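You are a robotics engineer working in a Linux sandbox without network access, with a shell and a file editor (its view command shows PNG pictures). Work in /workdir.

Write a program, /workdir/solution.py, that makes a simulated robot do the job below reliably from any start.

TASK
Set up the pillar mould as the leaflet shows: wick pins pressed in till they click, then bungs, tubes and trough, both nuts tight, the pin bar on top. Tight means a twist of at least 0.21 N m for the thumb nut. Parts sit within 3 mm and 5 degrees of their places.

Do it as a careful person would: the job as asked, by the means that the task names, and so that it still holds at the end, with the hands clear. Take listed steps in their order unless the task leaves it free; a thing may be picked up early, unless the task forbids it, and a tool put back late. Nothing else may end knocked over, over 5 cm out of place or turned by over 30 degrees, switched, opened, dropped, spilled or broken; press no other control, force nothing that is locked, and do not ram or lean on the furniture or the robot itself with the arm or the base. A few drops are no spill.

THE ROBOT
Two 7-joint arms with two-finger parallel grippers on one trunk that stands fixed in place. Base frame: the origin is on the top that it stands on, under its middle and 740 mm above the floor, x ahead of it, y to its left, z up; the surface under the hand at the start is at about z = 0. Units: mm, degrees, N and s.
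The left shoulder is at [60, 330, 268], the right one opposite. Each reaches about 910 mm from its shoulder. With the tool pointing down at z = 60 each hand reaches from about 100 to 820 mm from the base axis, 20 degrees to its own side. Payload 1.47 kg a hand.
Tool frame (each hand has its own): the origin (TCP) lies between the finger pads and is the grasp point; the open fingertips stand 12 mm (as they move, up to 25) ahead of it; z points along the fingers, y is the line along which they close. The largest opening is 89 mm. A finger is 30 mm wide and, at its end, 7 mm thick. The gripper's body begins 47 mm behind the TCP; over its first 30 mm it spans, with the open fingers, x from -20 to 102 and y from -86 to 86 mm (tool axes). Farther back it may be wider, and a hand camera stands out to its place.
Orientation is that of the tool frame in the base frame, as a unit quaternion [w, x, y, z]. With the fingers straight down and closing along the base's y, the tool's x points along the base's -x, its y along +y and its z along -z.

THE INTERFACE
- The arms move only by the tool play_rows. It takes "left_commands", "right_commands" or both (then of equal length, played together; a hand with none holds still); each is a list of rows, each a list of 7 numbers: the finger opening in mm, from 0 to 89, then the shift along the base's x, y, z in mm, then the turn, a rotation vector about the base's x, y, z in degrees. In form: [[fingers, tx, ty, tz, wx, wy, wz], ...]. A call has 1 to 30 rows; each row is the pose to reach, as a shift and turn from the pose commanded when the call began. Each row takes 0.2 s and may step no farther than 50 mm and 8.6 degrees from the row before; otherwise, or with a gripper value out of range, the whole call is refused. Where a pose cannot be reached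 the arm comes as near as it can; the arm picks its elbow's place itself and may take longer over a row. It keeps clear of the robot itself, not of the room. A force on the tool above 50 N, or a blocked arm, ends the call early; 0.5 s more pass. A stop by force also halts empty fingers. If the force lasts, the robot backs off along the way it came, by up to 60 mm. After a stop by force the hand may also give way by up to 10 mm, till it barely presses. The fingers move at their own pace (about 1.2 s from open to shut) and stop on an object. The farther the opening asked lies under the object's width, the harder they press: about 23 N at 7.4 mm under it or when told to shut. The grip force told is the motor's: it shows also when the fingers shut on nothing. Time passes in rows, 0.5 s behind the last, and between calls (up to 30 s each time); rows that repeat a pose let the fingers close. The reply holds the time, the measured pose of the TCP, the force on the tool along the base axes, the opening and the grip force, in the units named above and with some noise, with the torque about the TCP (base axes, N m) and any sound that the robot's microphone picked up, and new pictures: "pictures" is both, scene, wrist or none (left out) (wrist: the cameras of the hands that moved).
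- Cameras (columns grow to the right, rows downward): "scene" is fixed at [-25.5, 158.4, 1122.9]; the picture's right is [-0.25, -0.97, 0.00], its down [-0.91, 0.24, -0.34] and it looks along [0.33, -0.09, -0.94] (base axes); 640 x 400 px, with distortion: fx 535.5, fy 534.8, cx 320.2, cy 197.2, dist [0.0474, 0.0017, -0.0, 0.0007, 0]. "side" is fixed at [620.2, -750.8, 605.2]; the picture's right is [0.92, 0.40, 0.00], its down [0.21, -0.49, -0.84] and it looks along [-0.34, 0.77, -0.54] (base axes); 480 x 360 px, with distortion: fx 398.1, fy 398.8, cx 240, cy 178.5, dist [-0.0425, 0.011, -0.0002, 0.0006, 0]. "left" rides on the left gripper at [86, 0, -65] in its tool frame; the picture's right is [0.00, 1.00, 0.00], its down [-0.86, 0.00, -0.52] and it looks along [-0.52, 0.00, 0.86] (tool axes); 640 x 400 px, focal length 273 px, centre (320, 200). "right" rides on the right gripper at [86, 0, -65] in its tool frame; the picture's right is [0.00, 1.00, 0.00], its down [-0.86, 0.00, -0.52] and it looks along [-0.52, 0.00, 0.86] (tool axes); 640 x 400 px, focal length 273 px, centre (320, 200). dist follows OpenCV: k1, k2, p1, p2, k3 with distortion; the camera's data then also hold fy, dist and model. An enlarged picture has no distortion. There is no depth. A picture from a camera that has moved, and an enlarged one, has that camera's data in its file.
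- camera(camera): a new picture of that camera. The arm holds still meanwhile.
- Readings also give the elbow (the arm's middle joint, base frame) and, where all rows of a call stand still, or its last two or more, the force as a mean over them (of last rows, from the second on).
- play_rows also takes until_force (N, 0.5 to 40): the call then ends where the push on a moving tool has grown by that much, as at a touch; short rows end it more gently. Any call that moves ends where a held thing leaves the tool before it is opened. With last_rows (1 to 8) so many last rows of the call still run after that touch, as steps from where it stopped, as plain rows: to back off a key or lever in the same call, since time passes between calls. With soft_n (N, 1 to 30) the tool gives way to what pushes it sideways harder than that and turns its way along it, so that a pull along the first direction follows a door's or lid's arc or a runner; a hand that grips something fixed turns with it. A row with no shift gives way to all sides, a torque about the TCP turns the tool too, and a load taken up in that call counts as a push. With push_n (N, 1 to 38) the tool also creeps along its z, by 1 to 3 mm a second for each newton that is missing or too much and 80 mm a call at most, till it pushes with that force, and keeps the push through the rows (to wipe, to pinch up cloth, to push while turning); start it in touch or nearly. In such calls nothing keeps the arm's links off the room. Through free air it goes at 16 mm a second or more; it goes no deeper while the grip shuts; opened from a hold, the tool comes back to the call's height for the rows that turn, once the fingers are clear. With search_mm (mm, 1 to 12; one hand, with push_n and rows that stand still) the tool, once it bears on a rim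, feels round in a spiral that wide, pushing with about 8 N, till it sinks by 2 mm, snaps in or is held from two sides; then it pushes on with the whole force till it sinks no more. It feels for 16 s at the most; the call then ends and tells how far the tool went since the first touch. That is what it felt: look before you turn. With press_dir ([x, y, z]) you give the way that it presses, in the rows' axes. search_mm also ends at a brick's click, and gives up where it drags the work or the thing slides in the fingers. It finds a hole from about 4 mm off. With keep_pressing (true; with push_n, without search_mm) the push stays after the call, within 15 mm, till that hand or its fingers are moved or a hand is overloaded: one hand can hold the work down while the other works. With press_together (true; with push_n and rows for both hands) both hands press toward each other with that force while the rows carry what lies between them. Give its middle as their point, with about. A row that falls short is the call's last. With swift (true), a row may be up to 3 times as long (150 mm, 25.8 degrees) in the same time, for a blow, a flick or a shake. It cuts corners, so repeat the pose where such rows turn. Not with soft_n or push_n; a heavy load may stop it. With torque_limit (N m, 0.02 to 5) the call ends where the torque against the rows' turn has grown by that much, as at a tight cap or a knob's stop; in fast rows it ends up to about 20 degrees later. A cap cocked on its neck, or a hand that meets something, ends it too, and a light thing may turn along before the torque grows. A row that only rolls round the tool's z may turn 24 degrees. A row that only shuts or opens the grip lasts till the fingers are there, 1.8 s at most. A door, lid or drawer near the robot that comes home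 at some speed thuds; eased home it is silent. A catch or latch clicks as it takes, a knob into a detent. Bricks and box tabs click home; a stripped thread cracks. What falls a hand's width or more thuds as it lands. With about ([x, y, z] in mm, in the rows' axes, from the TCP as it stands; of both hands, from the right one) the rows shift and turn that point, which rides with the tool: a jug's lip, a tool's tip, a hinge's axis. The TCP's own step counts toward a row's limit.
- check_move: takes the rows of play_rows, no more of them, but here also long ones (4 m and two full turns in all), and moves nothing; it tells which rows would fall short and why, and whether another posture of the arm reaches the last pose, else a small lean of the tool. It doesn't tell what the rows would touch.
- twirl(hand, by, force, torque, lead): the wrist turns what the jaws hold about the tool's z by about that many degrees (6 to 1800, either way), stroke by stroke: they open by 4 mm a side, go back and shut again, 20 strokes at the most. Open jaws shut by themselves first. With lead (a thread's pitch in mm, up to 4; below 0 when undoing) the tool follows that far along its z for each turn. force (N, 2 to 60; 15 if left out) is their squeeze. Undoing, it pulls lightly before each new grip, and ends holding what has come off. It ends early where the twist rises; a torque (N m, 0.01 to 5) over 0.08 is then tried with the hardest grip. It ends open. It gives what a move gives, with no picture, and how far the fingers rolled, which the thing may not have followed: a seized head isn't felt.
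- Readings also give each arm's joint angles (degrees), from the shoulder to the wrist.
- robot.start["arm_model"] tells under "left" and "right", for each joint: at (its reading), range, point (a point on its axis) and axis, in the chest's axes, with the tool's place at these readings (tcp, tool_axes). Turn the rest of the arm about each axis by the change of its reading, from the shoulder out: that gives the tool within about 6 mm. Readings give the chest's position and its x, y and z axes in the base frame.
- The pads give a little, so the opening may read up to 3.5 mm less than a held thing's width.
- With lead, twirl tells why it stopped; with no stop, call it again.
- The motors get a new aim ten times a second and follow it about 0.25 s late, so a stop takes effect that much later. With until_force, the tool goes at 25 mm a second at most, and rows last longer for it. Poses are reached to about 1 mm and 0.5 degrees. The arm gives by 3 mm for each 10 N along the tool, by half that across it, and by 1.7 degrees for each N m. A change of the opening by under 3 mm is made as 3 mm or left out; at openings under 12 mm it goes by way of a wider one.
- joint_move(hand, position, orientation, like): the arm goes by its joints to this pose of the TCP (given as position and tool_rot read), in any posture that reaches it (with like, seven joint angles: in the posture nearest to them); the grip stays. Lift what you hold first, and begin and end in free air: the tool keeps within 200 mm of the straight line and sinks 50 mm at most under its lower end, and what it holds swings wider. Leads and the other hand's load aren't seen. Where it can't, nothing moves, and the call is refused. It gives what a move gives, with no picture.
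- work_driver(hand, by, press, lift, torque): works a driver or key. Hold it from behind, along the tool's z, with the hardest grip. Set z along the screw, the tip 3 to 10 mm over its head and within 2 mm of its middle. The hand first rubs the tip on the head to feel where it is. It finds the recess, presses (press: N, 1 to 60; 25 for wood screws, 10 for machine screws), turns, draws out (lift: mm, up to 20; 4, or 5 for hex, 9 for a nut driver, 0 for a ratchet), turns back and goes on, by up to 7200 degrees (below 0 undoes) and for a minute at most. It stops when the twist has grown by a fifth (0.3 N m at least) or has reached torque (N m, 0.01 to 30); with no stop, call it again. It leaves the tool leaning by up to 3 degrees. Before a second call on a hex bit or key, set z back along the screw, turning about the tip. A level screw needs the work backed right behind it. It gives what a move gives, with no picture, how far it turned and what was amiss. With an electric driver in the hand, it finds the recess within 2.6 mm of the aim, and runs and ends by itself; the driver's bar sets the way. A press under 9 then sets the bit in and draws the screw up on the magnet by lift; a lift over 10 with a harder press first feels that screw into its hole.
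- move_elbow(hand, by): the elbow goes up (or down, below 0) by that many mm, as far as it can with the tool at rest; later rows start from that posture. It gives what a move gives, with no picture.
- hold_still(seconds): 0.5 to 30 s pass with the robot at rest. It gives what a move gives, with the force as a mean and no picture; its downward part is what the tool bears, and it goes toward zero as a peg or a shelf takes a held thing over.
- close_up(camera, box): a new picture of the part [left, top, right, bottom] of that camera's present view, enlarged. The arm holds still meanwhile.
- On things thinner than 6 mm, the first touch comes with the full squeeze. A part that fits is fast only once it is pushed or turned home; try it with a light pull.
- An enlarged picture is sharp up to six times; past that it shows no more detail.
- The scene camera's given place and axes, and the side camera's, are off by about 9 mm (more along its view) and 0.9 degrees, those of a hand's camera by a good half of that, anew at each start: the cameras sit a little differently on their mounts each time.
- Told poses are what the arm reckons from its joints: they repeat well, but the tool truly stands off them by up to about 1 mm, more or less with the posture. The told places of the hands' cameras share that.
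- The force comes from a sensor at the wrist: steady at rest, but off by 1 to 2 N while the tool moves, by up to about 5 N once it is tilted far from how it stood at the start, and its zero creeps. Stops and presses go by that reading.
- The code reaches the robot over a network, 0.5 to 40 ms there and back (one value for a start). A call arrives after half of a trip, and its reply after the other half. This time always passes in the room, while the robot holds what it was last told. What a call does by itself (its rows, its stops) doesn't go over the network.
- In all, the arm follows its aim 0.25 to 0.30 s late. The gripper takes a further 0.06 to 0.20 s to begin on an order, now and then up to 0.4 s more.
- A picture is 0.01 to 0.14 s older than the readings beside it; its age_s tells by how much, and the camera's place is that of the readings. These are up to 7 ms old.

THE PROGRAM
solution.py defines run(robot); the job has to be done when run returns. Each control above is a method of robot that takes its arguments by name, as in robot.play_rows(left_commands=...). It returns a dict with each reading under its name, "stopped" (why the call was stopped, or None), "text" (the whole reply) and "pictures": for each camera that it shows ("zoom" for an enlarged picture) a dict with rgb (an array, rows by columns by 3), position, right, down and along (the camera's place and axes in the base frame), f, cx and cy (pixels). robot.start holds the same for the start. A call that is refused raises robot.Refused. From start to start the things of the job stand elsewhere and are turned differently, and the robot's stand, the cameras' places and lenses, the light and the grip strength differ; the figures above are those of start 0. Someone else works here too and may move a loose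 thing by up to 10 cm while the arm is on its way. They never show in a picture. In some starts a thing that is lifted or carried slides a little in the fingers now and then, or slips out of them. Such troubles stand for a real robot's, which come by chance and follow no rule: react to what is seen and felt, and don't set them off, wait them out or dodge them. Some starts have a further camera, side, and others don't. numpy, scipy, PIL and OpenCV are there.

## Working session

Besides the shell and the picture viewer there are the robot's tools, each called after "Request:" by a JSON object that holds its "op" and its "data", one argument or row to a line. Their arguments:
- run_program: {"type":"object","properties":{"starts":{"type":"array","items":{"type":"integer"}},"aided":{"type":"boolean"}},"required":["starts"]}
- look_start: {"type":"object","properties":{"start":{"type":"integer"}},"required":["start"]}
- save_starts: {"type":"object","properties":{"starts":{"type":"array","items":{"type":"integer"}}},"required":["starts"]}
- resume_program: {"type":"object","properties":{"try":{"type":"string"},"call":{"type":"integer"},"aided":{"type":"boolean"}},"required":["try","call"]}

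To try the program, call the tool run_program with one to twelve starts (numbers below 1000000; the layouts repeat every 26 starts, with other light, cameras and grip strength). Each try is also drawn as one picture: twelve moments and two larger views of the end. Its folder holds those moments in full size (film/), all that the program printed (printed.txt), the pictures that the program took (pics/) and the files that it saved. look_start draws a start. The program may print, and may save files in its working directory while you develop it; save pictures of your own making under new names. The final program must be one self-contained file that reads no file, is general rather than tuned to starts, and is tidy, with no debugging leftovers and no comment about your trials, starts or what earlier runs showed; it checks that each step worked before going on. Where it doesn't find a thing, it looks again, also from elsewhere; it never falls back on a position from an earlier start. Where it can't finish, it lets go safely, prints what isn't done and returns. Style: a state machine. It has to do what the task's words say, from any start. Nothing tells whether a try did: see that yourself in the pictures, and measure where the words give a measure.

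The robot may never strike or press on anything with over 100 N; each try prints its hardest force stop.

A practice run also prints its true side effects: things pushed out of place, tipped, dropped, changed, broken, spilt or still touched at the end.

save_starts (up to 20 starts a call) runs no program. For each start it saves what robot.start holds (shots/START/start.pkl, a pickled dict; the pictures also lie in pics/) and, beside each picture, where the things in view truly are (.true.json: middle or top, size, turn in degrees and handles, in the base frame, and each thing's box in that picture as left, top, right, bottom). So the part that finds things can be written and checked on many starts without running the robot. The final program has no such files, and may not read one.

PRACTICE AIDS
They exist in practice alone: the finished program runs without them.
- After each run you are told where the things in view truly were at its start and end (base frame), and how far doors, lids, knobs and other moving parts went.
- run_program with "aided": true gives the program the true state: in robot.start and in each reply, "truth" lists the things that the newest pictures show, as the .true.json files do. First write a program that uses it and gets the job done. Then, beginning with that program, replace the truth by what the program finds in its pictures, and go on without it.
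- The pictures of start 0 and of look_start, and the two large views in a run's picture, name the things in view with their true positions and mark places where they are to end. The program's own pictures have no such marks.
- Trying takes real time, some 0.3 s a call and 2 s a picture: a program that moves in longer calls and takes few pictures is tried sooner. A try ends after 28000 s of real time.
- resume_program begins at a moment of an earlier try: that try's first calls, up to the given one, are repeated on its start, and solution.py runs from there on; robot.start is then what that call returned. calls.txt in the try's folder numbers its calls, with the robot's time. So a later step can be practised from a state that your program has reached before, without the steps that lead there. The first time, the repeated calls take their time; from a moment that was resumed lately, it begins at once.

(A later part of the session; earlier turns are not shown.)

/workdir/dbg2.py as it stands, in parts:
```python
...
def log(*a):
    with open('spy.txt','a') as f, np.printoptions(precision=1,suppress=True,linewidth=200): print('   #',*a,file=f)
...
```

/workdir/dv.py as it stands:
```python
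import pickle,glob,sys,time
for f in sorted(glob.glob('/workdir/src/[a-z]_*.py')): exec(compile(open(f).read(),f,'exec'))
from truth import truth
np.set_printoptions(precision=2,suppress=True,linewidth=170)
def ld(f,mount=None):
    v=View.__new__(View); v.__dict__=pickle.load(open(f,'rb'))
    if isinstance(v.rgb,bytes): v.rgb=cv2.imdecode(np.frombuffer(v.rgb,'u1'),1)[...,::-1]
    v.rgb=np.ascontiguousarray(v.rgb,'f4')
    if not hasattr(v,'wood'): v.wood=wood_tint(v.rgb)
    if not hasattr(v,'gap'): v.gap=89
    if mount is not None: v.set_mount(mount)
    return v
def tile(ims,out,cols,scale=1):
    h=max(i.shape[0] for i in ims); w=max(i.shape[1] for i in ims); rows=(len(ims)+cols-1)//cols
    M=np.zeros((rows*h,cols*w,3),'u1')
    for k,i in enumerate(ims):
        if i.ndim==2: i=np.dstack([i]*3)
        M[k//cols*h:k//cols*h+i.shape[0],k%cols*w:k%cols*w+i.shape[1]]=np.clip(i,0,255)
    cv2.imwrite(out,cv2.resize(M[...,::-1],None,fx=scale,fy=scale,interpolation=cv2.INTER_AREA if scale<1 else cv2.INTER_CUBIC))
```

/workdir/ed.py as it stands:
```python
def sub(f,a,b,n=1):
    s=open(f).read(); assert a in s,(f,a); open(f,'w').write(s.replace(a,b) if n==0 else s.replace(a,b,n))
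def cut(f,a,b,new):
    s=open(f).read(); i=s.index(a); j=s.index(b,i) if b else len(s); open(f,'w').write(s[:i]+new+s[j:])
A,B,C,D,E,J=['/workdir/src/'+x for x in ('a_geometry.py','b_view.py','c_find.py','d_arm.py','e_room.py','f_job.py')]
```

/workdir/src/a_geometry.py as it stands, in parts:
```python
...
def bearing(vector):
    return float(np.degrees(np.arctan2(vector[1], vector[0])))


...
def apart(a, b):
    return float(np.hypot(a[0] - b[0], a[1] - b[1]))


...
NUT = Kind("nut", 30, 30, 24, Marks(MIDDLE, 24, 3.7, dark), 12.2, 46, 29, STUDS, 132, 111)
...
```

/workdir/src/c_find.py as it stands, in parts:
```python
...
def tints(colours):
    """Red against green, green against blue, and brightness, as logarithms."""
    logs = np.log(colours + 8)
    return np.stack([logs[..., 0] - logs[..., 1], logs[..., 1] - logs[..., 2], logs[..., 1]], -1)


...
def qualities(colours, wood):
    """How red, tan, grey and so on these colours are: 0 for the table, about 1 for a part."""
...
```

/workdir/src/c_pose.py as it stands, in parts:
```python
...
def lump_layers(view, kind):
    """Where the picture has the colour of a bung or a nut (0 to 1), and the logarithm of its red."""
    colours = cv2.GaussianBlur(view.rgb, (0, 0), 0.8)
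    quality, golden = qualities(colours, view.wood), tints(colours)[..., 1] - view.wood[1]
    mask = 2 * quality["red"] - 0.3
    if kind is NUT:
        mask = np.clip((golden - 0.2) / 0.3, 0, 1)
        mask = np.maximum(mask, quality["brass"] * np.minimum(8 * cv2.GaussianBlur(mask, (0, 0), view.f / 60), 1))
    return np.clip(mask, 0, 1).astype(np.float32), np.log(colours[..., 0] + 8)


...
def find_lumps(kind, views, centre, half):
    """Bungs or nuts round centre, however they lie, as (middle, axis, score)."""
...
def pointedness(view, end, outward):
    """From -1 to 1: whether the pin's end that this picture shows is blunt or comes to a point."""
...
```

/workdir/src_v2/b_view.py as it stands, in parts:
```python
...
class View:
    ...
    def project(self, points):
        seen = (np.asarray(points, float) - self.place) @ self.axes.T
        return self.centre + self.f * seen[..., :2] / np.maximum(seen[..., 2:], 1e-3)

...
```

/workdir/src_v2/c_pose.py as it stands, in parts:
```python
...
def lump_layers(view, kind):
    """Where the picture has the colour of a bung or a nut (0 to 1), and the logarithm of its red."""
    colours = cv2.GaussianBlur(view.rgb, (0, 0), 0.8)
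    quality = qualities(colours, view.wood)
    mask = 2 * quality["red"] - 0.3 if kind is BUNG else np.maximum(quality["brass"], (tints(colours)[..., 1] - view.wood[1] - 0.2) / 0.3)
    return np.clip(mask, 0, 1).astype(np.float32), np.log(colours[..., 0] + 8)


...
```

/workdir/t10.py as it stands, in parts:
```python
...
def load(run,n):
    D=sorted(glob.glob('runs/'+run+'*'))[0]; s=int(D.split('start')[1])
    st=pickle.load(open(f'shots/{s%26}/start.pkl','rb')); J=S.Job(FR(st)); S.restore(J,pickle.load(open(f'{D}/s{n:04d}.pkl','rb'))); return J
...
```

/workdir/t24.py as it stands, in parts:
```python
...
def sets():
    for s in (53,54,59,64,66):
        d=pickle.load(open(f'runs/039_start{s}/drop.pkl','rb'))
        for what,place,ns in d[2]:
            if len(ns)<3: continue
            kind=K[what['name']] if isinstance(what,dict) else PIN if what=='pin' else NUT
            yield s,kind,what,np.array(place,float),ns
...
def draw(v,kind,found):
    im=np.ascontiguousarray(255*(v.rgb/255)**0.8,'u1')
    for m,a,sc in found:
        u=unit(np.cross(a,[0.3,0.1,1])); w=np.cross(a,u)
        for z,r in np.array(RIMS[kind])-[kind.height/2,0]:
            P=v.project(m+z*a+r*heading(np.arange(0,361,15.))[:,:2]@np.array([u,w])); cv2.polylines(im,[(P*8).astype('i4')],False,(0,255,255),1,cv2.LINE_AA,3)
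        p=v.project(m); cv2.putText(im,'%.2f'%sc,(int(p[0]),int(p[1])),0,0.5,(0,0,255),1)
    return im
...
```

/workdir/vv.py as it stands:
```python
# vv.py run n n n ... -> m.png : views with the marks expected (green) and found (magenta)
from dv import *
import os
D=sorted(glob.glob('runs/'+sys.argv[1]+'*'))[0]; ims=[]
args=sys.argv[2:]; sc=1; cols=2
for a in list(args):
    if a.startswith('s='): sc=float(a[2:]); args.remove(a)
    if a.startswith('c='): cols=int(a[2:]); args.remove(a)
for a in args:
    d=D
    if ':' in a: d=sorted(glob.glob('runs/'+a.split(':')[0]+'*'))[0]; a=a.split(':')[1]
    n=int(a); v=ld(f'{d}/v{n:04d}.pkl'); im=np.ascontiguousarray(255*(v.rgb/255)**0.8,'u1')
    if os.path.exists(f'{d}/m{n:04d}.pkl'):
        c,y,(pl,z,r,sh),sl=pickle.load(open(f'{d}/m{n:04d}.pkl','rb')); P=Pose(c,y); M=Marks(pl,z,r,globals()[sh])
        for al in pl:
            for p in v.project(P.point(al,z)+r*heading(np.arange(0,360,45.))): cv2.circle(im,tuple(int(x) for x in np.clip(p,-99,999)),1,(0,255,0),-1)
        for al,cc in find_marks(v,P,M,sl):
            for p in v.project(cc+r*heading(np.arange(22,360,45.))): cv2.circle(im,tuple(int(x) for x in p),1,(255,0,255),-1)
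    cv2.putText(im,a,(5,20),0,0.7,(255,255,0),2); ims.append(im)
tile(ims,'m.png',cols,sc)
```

View /workdir/m.png

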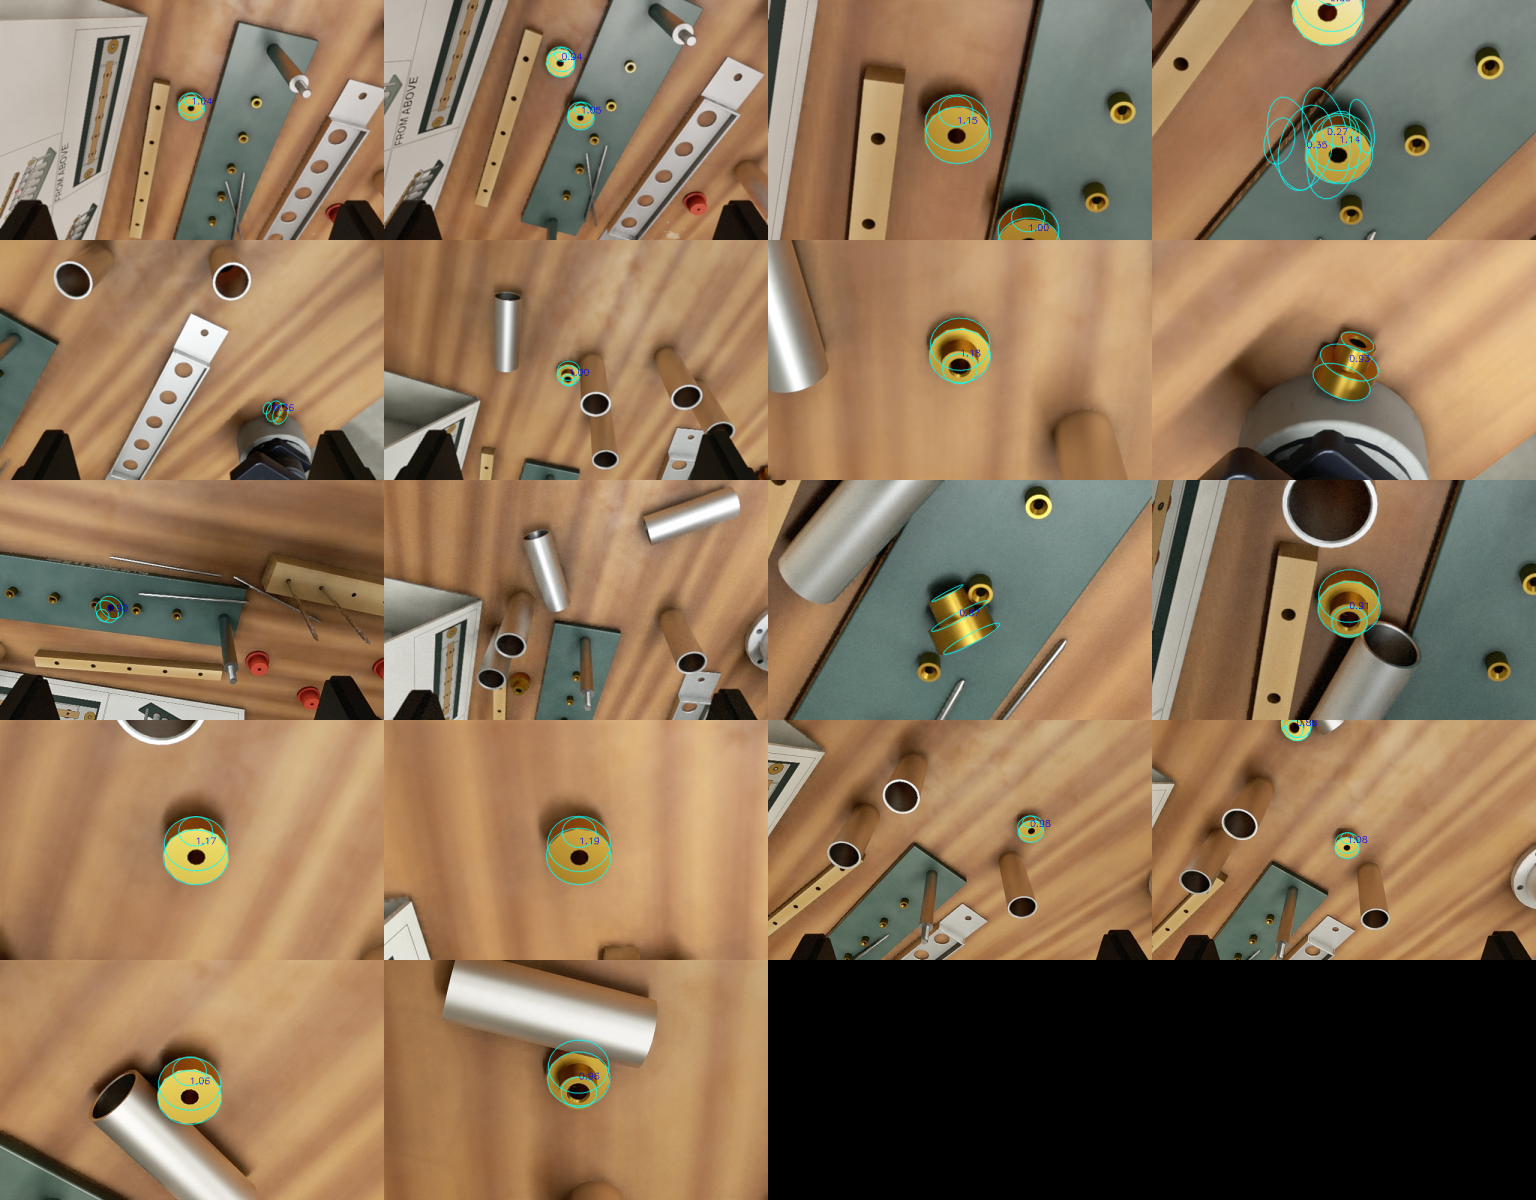

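```bash
cd /workdir && cat > t32.py <<'E'
from t24 import *
ims=[]
for run,ns,c,p0 in (('040_start59',(350,353,356),(455,217,0),(375,220,14)),('039_start59',None,None,(414.3,-168.5,13))):
    if ns is None: c,ns=[(pl,n) for s,k,w,pl,n in sets() if s==59 and n[0]==225][0]
    V=[ld(f'runs/{run}/v{n:04d}.pkl') for n in ns]
    F=sorted(find_lumps(NUT,V,np.array(c,float),130),key=lambda f:-f[2]); print(c,V[0].wood)
    for m,a,sc in F[:5]: print(m.round(1),'tilt %.0f yaw %.0f  %.2f'%(np.degrees(np.arccos(a[2])),bearing(a),sc))
    for v in V:
        p=v.project(p0).astype(int); sl=np.s_[max(p[1]-50,0):p[1]+50,max(p[0]-50,0):p[0]+50]
        ims+= [draw(v,NUT,[])[sl],np.dstack([255*lump_layers(v,NUT)[0][sl]]*3)]
        if run[:3]=='040': print([tuple(v.rgb[p[1]+a,p[0]+b].astype(int).tolist()) for a in (-12,0,12) for b in (-12,0,12)])
tile(ims,'m.png',6,2.5)
E
timeout 300 python3 t32.py
```

```text
(455, 217, 0) [0.34 0.38 4.1 ]
[375.4 220.3  13.7] tilt 91 yaw -15  0.59
[376.9 221.9  17.1] tilt 157 yaw 9  0.41
[(49, 18, 0), (41, 15, 0), (164, 126, 43), (158, 121, 30), (229, 204, 86), (99, 71, 8), (180, 148, 49), (71, 47, 3), (29, 11, 0)]
[(1, 1, 1), (42, 12, 1), (62, 26, 2), (46, 14, 1), (148, 113, 31), (105, 75, 15), (60, 37, 5), (86, 61, 7), (126, 90, 16)]
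[(52, 31, 4), (37, 10, 1), (50, 17, 2), (253, 240, 135), (77, 54, 10), (56, 35, 6), (94, 68, 55), (246, 233, 119), (204, 178, 67)]
[ 359.6 -319.8    0. ] [0.33 0.38 4.71]
```

View /workdir/m.png

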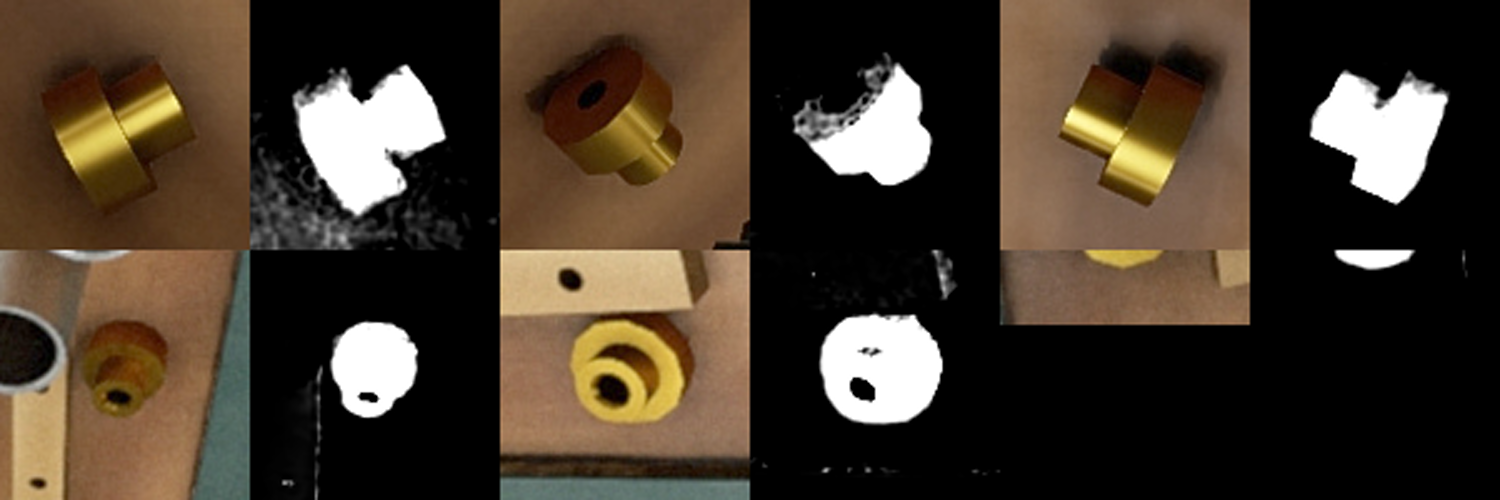

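```bash
cd /workdir && python3 - <<'E'
from ed import *
P='/workdir/src/c_pose.py'
sub(P,"    quality, golden = qualities(colours, view.wood), tints(colours)[..., 1] - view.wood[1]\n","    quality = qualities(colours, view.wood)\n")
sub(P,"np.clip((golden - 0.2) / 0.3, 0, 1)","np.clip((np.log((colours[..., 1] + 2) / (colours[..., 2] + 2)) - view.wood[1] - 0.32) / 0.3, 0, 1)")
E
timeout 300 python3 t32.py; timeout 280 python3 t24.py nut; timeout 280 python3 t24.py bung
```

```text
(455, 217, 0) [0.34 0.38 4.1 ]
[375.4 220.3  14. ] tilt 90 yaw -15  0.83
[375.4 220.3  13.8] tilt 90 yaw -15  0.83
[375.5 220.4  14. ] tilt 90 yaw -15  0.83
[375.5 220.4  14. ] tilt 90 yaw -15  0.83
[375.5 220.4  13.9] tilt 90 yaw -15  0.83
[(49, 18, 0), (41, 15, 0), (164, 126, 43), (158, 121, 30), (229, 204, 86), (99, 71, 8), (180, 148, 49), (71, 47, 3), (29, 11, 0)]
[(1, 1, 1), (42, 12, 1), (62, 26, 2), (46, 14, 1), (148, 113, 31), (105, 75, 15), (60, 37, 5), (86, 61, 7), (126, 90, 16)]
[(52, 31, 4), (37, 10, 1), (50, 17, 2), (253, 240, 135), (77, 54, 10), (56, 35, 6), (94, 68, 55), (246, 233, 119), (204, 178, 67)]
[ 359.6 -319.8    0. ] [0.33 0.38 4.71]
53 142 nut 4.0s
       [ 412.7 -202.3   12.6] tilt 12 yaw 144  1.05
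53 206 nut 4.7s
       [ 369.1 -156.5   24.6] tilt 9 yaw 125  1.05
       [ 413.  -202.5   12.1] tilt 12 yaw 156  0.93
       [ 407.  -193.9   30.7] tilt 151 yaw -53  0.50
53 336 nutc 4.7s
       [ 411.8 -201.6   11.9] tilt 3 yaw -137  1.14
       [ 368.4 -155.5   24.2] tilt 4 yaw -38  1.00
       [ 380.7 -165.6   82.9] tilt 78 yaw -105  0.57
       [ 367.2 -153.    57.5] tilt 123 yaw -63  0.57
53 345 nutc 4.4s
       [ 368.8 -156.3   24. ] tilt 5 yaw 133  1.15
       [ 411.4 -202.9   11.4] tilt 7 yaw 97  0.83
       [ 411.6 -200.8   42.6] tilt 97 yaw 123  0.45
       [ 409.  -199.8  124.4] tilt 153 yaw 71  0.30
54 163 nut 0.5s
       [ 38.  -51.4  13.3] tilt 90 yaw 116  0.42
54 227 nut 2.5s
       [ 404.2 -126.1   13.3] tilt 178 yaw 58  1.07
54 354 nutc 2.0s
       [ 404.8 -126.3   12.4] tilt 179 yaw 72  1.19
54 364 nutc 3.3s
       [ 38.9 -51.4  14. ] tilt 93 yaw 116  1.03
59 165 nut 4.4s
       [339.6 -94.4  23.2] tilt 69 yaw 146  0.90
59 225 nut 0.2s
59 395 nutc 3.1s
       [338.7 -93.   23.9] tilt 69 yaw 149  0.88
59 404 nutc 1.5s
       [ 414.3 -168.6   13.3] tilt 179 yaw 66  0.91
64 325 nutc 2.6s
       [ 289.2 -296.8   12.9] tilt 1 yaw 72  1.12
64 334 nutc 2.9s
       [ 424.5 -297.3   12.9] tilt 3 yaw 154  1.16
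66 161 nut 4.8s
       [ 290.5 -226.3   11.5] tilt 8 yaw 71  1.00
       [ 445.4 -270.1   11.6] tilt 174 yaw -51  0.64
66 227 nut 4.6s
       [ 319.3 -194.7   11.6] tilt 2 yaw 98  1.09
       [ 445.4 -270.3   11.6] tilt 176 yaw -40  0.93
66 378 nutc 3.5s
       [ 319.3 -194.6   11.3] tilt 1 yaw 146  1.07
66 387 nutc 1.6s
       [ 445.4 -271.1   11.3] tilt 180 yaw 86  1.05
53 292 ([463.0, -290.0, 14.0], 107) 5.1s
       [ 463.3 -289.7   14.4] tilt 106 yaw 27  0.76
53 316 ([367.0, 147.0, 14.0], 107) 4.8s
       [341.4 145.6  11.5] tilt 1 yaw -155  1.08
       [365.7 147.1  13.3] tilt 110 yaw 169  0.94
       [361.2 135.4  30.6] tilt 103 yaw -53  0.57
54 316 ([370.0, 560.0, 14.0], 107) 4.5s
       [391.2 581.   11. ] tilt 1 yaw 5  1.09
       [370.8 560.   14.9] tilt 105 yaw 6  0.89
       [393.7 564.4  38.8] tilt 62 yaw -1  0.38
59 317 ([338.0, 531.0, 12.0], 81) 4.9s
       [339.2 531.5  12.2] tilt 80 yaw -132  0.95
       [341.7 504.1  45. ] tilt 87 yaw -132  0.40
59 340 ([397.0, 150.0, 10.0], 180) 4.6s
       [402.2 115.3  10.1] tilt 3 yaw 33  1.12
       [396.5 149.9   9.1] tilt 179 yaw 106  1.02
       [404.3 139.2  38.5] tilt 26 yaw -75  0.60
       [410.8 170.4  81.2] tilt 89 yaw -159  0.36
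66 318 ([517.0, 733.0, 12.0], 158) 6.4s
       [517.7 732.7  11.9] tilt 156 yaw 17  1.13
       [521.  719.4  36.5] tilt 111 yaw -6  0.48
       [522.  701.   54.5] tilt 36 yaw -75  0.38
66 327 ([390.0, 107.0, 14.0], 107) 5.2s
       [390.4 105.7  13.9] tilt 111 yaw -29  1.03
```

```bash
cd /workdir && python3 vv.py 040 574 575 611 612 696 697 c=2 s=0.8
```

```text
(no output)
```

View /workdir/m.png

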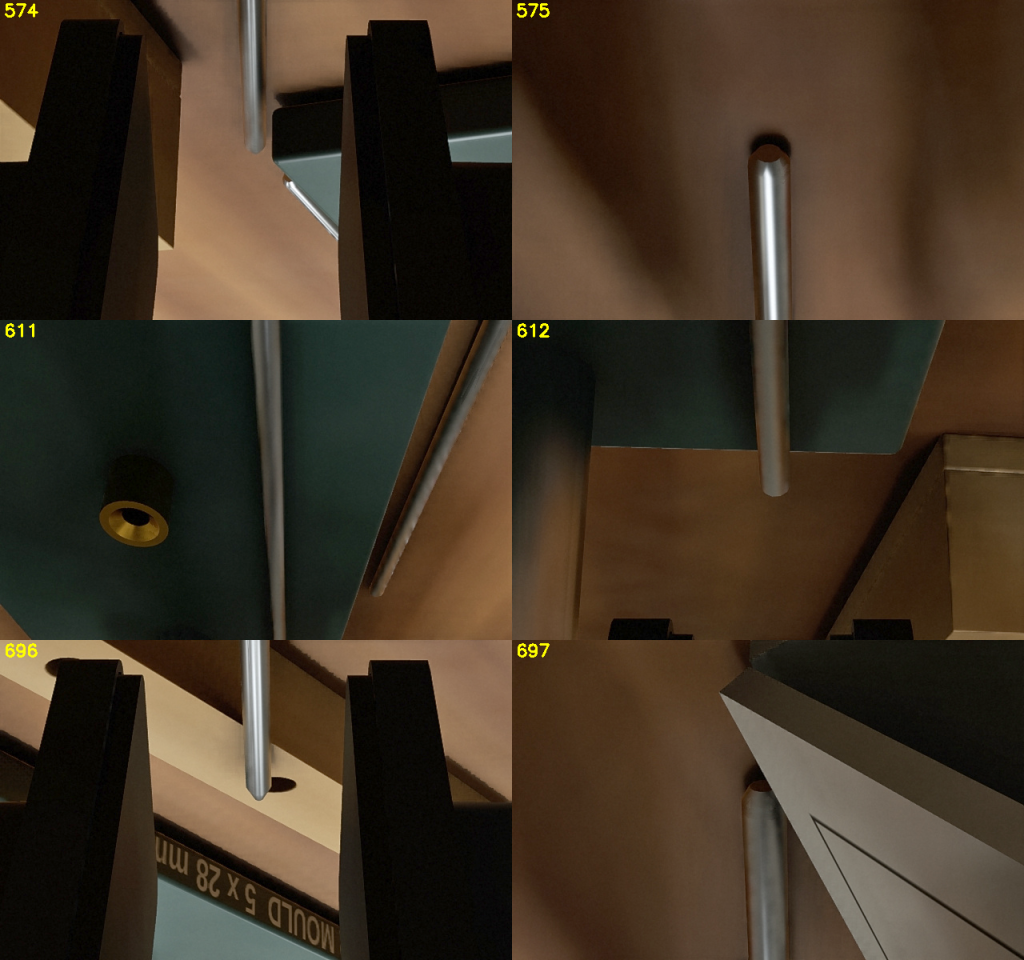

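```bash
cd /workdir && cat > t33.py <<'E'
from t24 import *
for n,snap,end in ((574,565,0),(575,565,1),(611,604,0),(612,604,1),(696,686,0),(697,686,1)):
    v=ld(f'runs/040_start59/v{n:04d}.pkl'); S=pickle.load(open(f'runs/040_start59/s{snap:04d}.pkl','rb'))
    c={565:(279,51),604:(315,-57),686:(430,-8)}[snap]
    t=min(S['loose'],key=lambda t:apart(t[0],c)); p=t[0]+135*end*t[3]
    print(n,p,v.project(p),'%.2f'%pointedness(v,p,t[3]*(2*end-1)))
E
timeout 100 python3 t33.py; grep -c 'real slip' runs/039*/spy.txt; cat t7.py | head -40
```

```text
574 [279.01  51.22   3.42] [321.6 199.4] -0.12
575 [324.67 178.25   2.28] [324.69 201.11] -0.09
611 [314.67 -57.49  11.78] [ 316.93 -316.97] 0.00
612 [304.68  77.14  12.56] [326.67 199.99] 0.01
696 [430.51  -8.21  20.47] [325.61 202.5 ] -0.00
697 [496.59 108.06   1.97] [322.74 202.94] -0.01
runs/039_start53/spy.txt:0
runs/039_start54/spy.txt:0
runs/039_start59/spy.txt:0
runs/039_start62/spy.txt:1
runs/039_start64/spy.txt:0
runs/039_start66/spy.txt:0
from dv import *
class FR:
    def __init__(s,st): s.start=st
def room_of(s):
    T=truth(s); st=pickle.load(open(f'shots/{s}/start.pkl','rb')); J=Job(FR(st)); R=J.room
    P=lambda t,k,z=0: Thing(at(t['centre'],z),t['yaw']%180,k)
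    R.base=P(T['base'][0],BASE); by=R.base.centre[1]
    R.edge=525 if by<-50 else 625 if by<40 else 725 if by<140 else 825
    R.leaflet=Thing(np.array([max(R.base.centre[0]+175,max(t['centre'][0] for k in('tube','bung','nut') for t in T.get(k,[]) if abs(t['centre'][1]-by)<230 or k=='x' ) +30 if False else 0),by,0]),90,LEAFLET)
    for k in (BUNG,TUBE,TROUGH,BAR,NUT): R.loose+=[P(t,k) for t in T.get(k.name,[])]
    pins=np.array([t['centre'] for t in T['pin']]); yaw=T['pin'][0]['yaw']%180; al=(pins-pins[0])@heading(yaw)
    c=pins[0]+heading(yaw)*(al.max()-80); R.block=Thing(at(c,0),yaw,BLOCK)
    R.loose+=[Thing(R.block.point(a,6),yaw,PIN) for a in BLOCK.marks.places]
    return J
for s in map(int,sys.argv[1:]):
    J=room_of(s); R=J.room; out=[]; t=time.time()
    for k in ORDER:
        o=''
        for slot in (k.slots[::-1] if k is TUBE else k.slots):
            for _ in range(5):
                if not any(x.kind is k for x in R.loose): R.fitted.add((k,slot)); break
                p=J.planner.make_room(k) or J.planner.plan(k,slot)
                if not p: o+=' FAIL'+str([x.centre[:2] for x in R.loose if x.kind is k]); R.fitted.add((k,slot)); break
                o+=' '+(p.thing.kind.name.upper() if p.thing.kind is not k else '')+p.hand.name[0]+(f'{p.lean:+.0f}' if p.lean else '')+(f'/{p.room:.0f}' if p.room<10 else '')
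                th=p.thing; R.loose.remove(th)
                if p.spot: R.loose.append(p.spot); o+=f'>{apart(p.spot.centre,th.centre):.0f}'
                else: R.fitted.add((k,slot)); break
        out.append(k.name[:2]+':'+o)
    print(s,'|'.join(out),'%.0fs'%(time.time()-t),flush=True)
```

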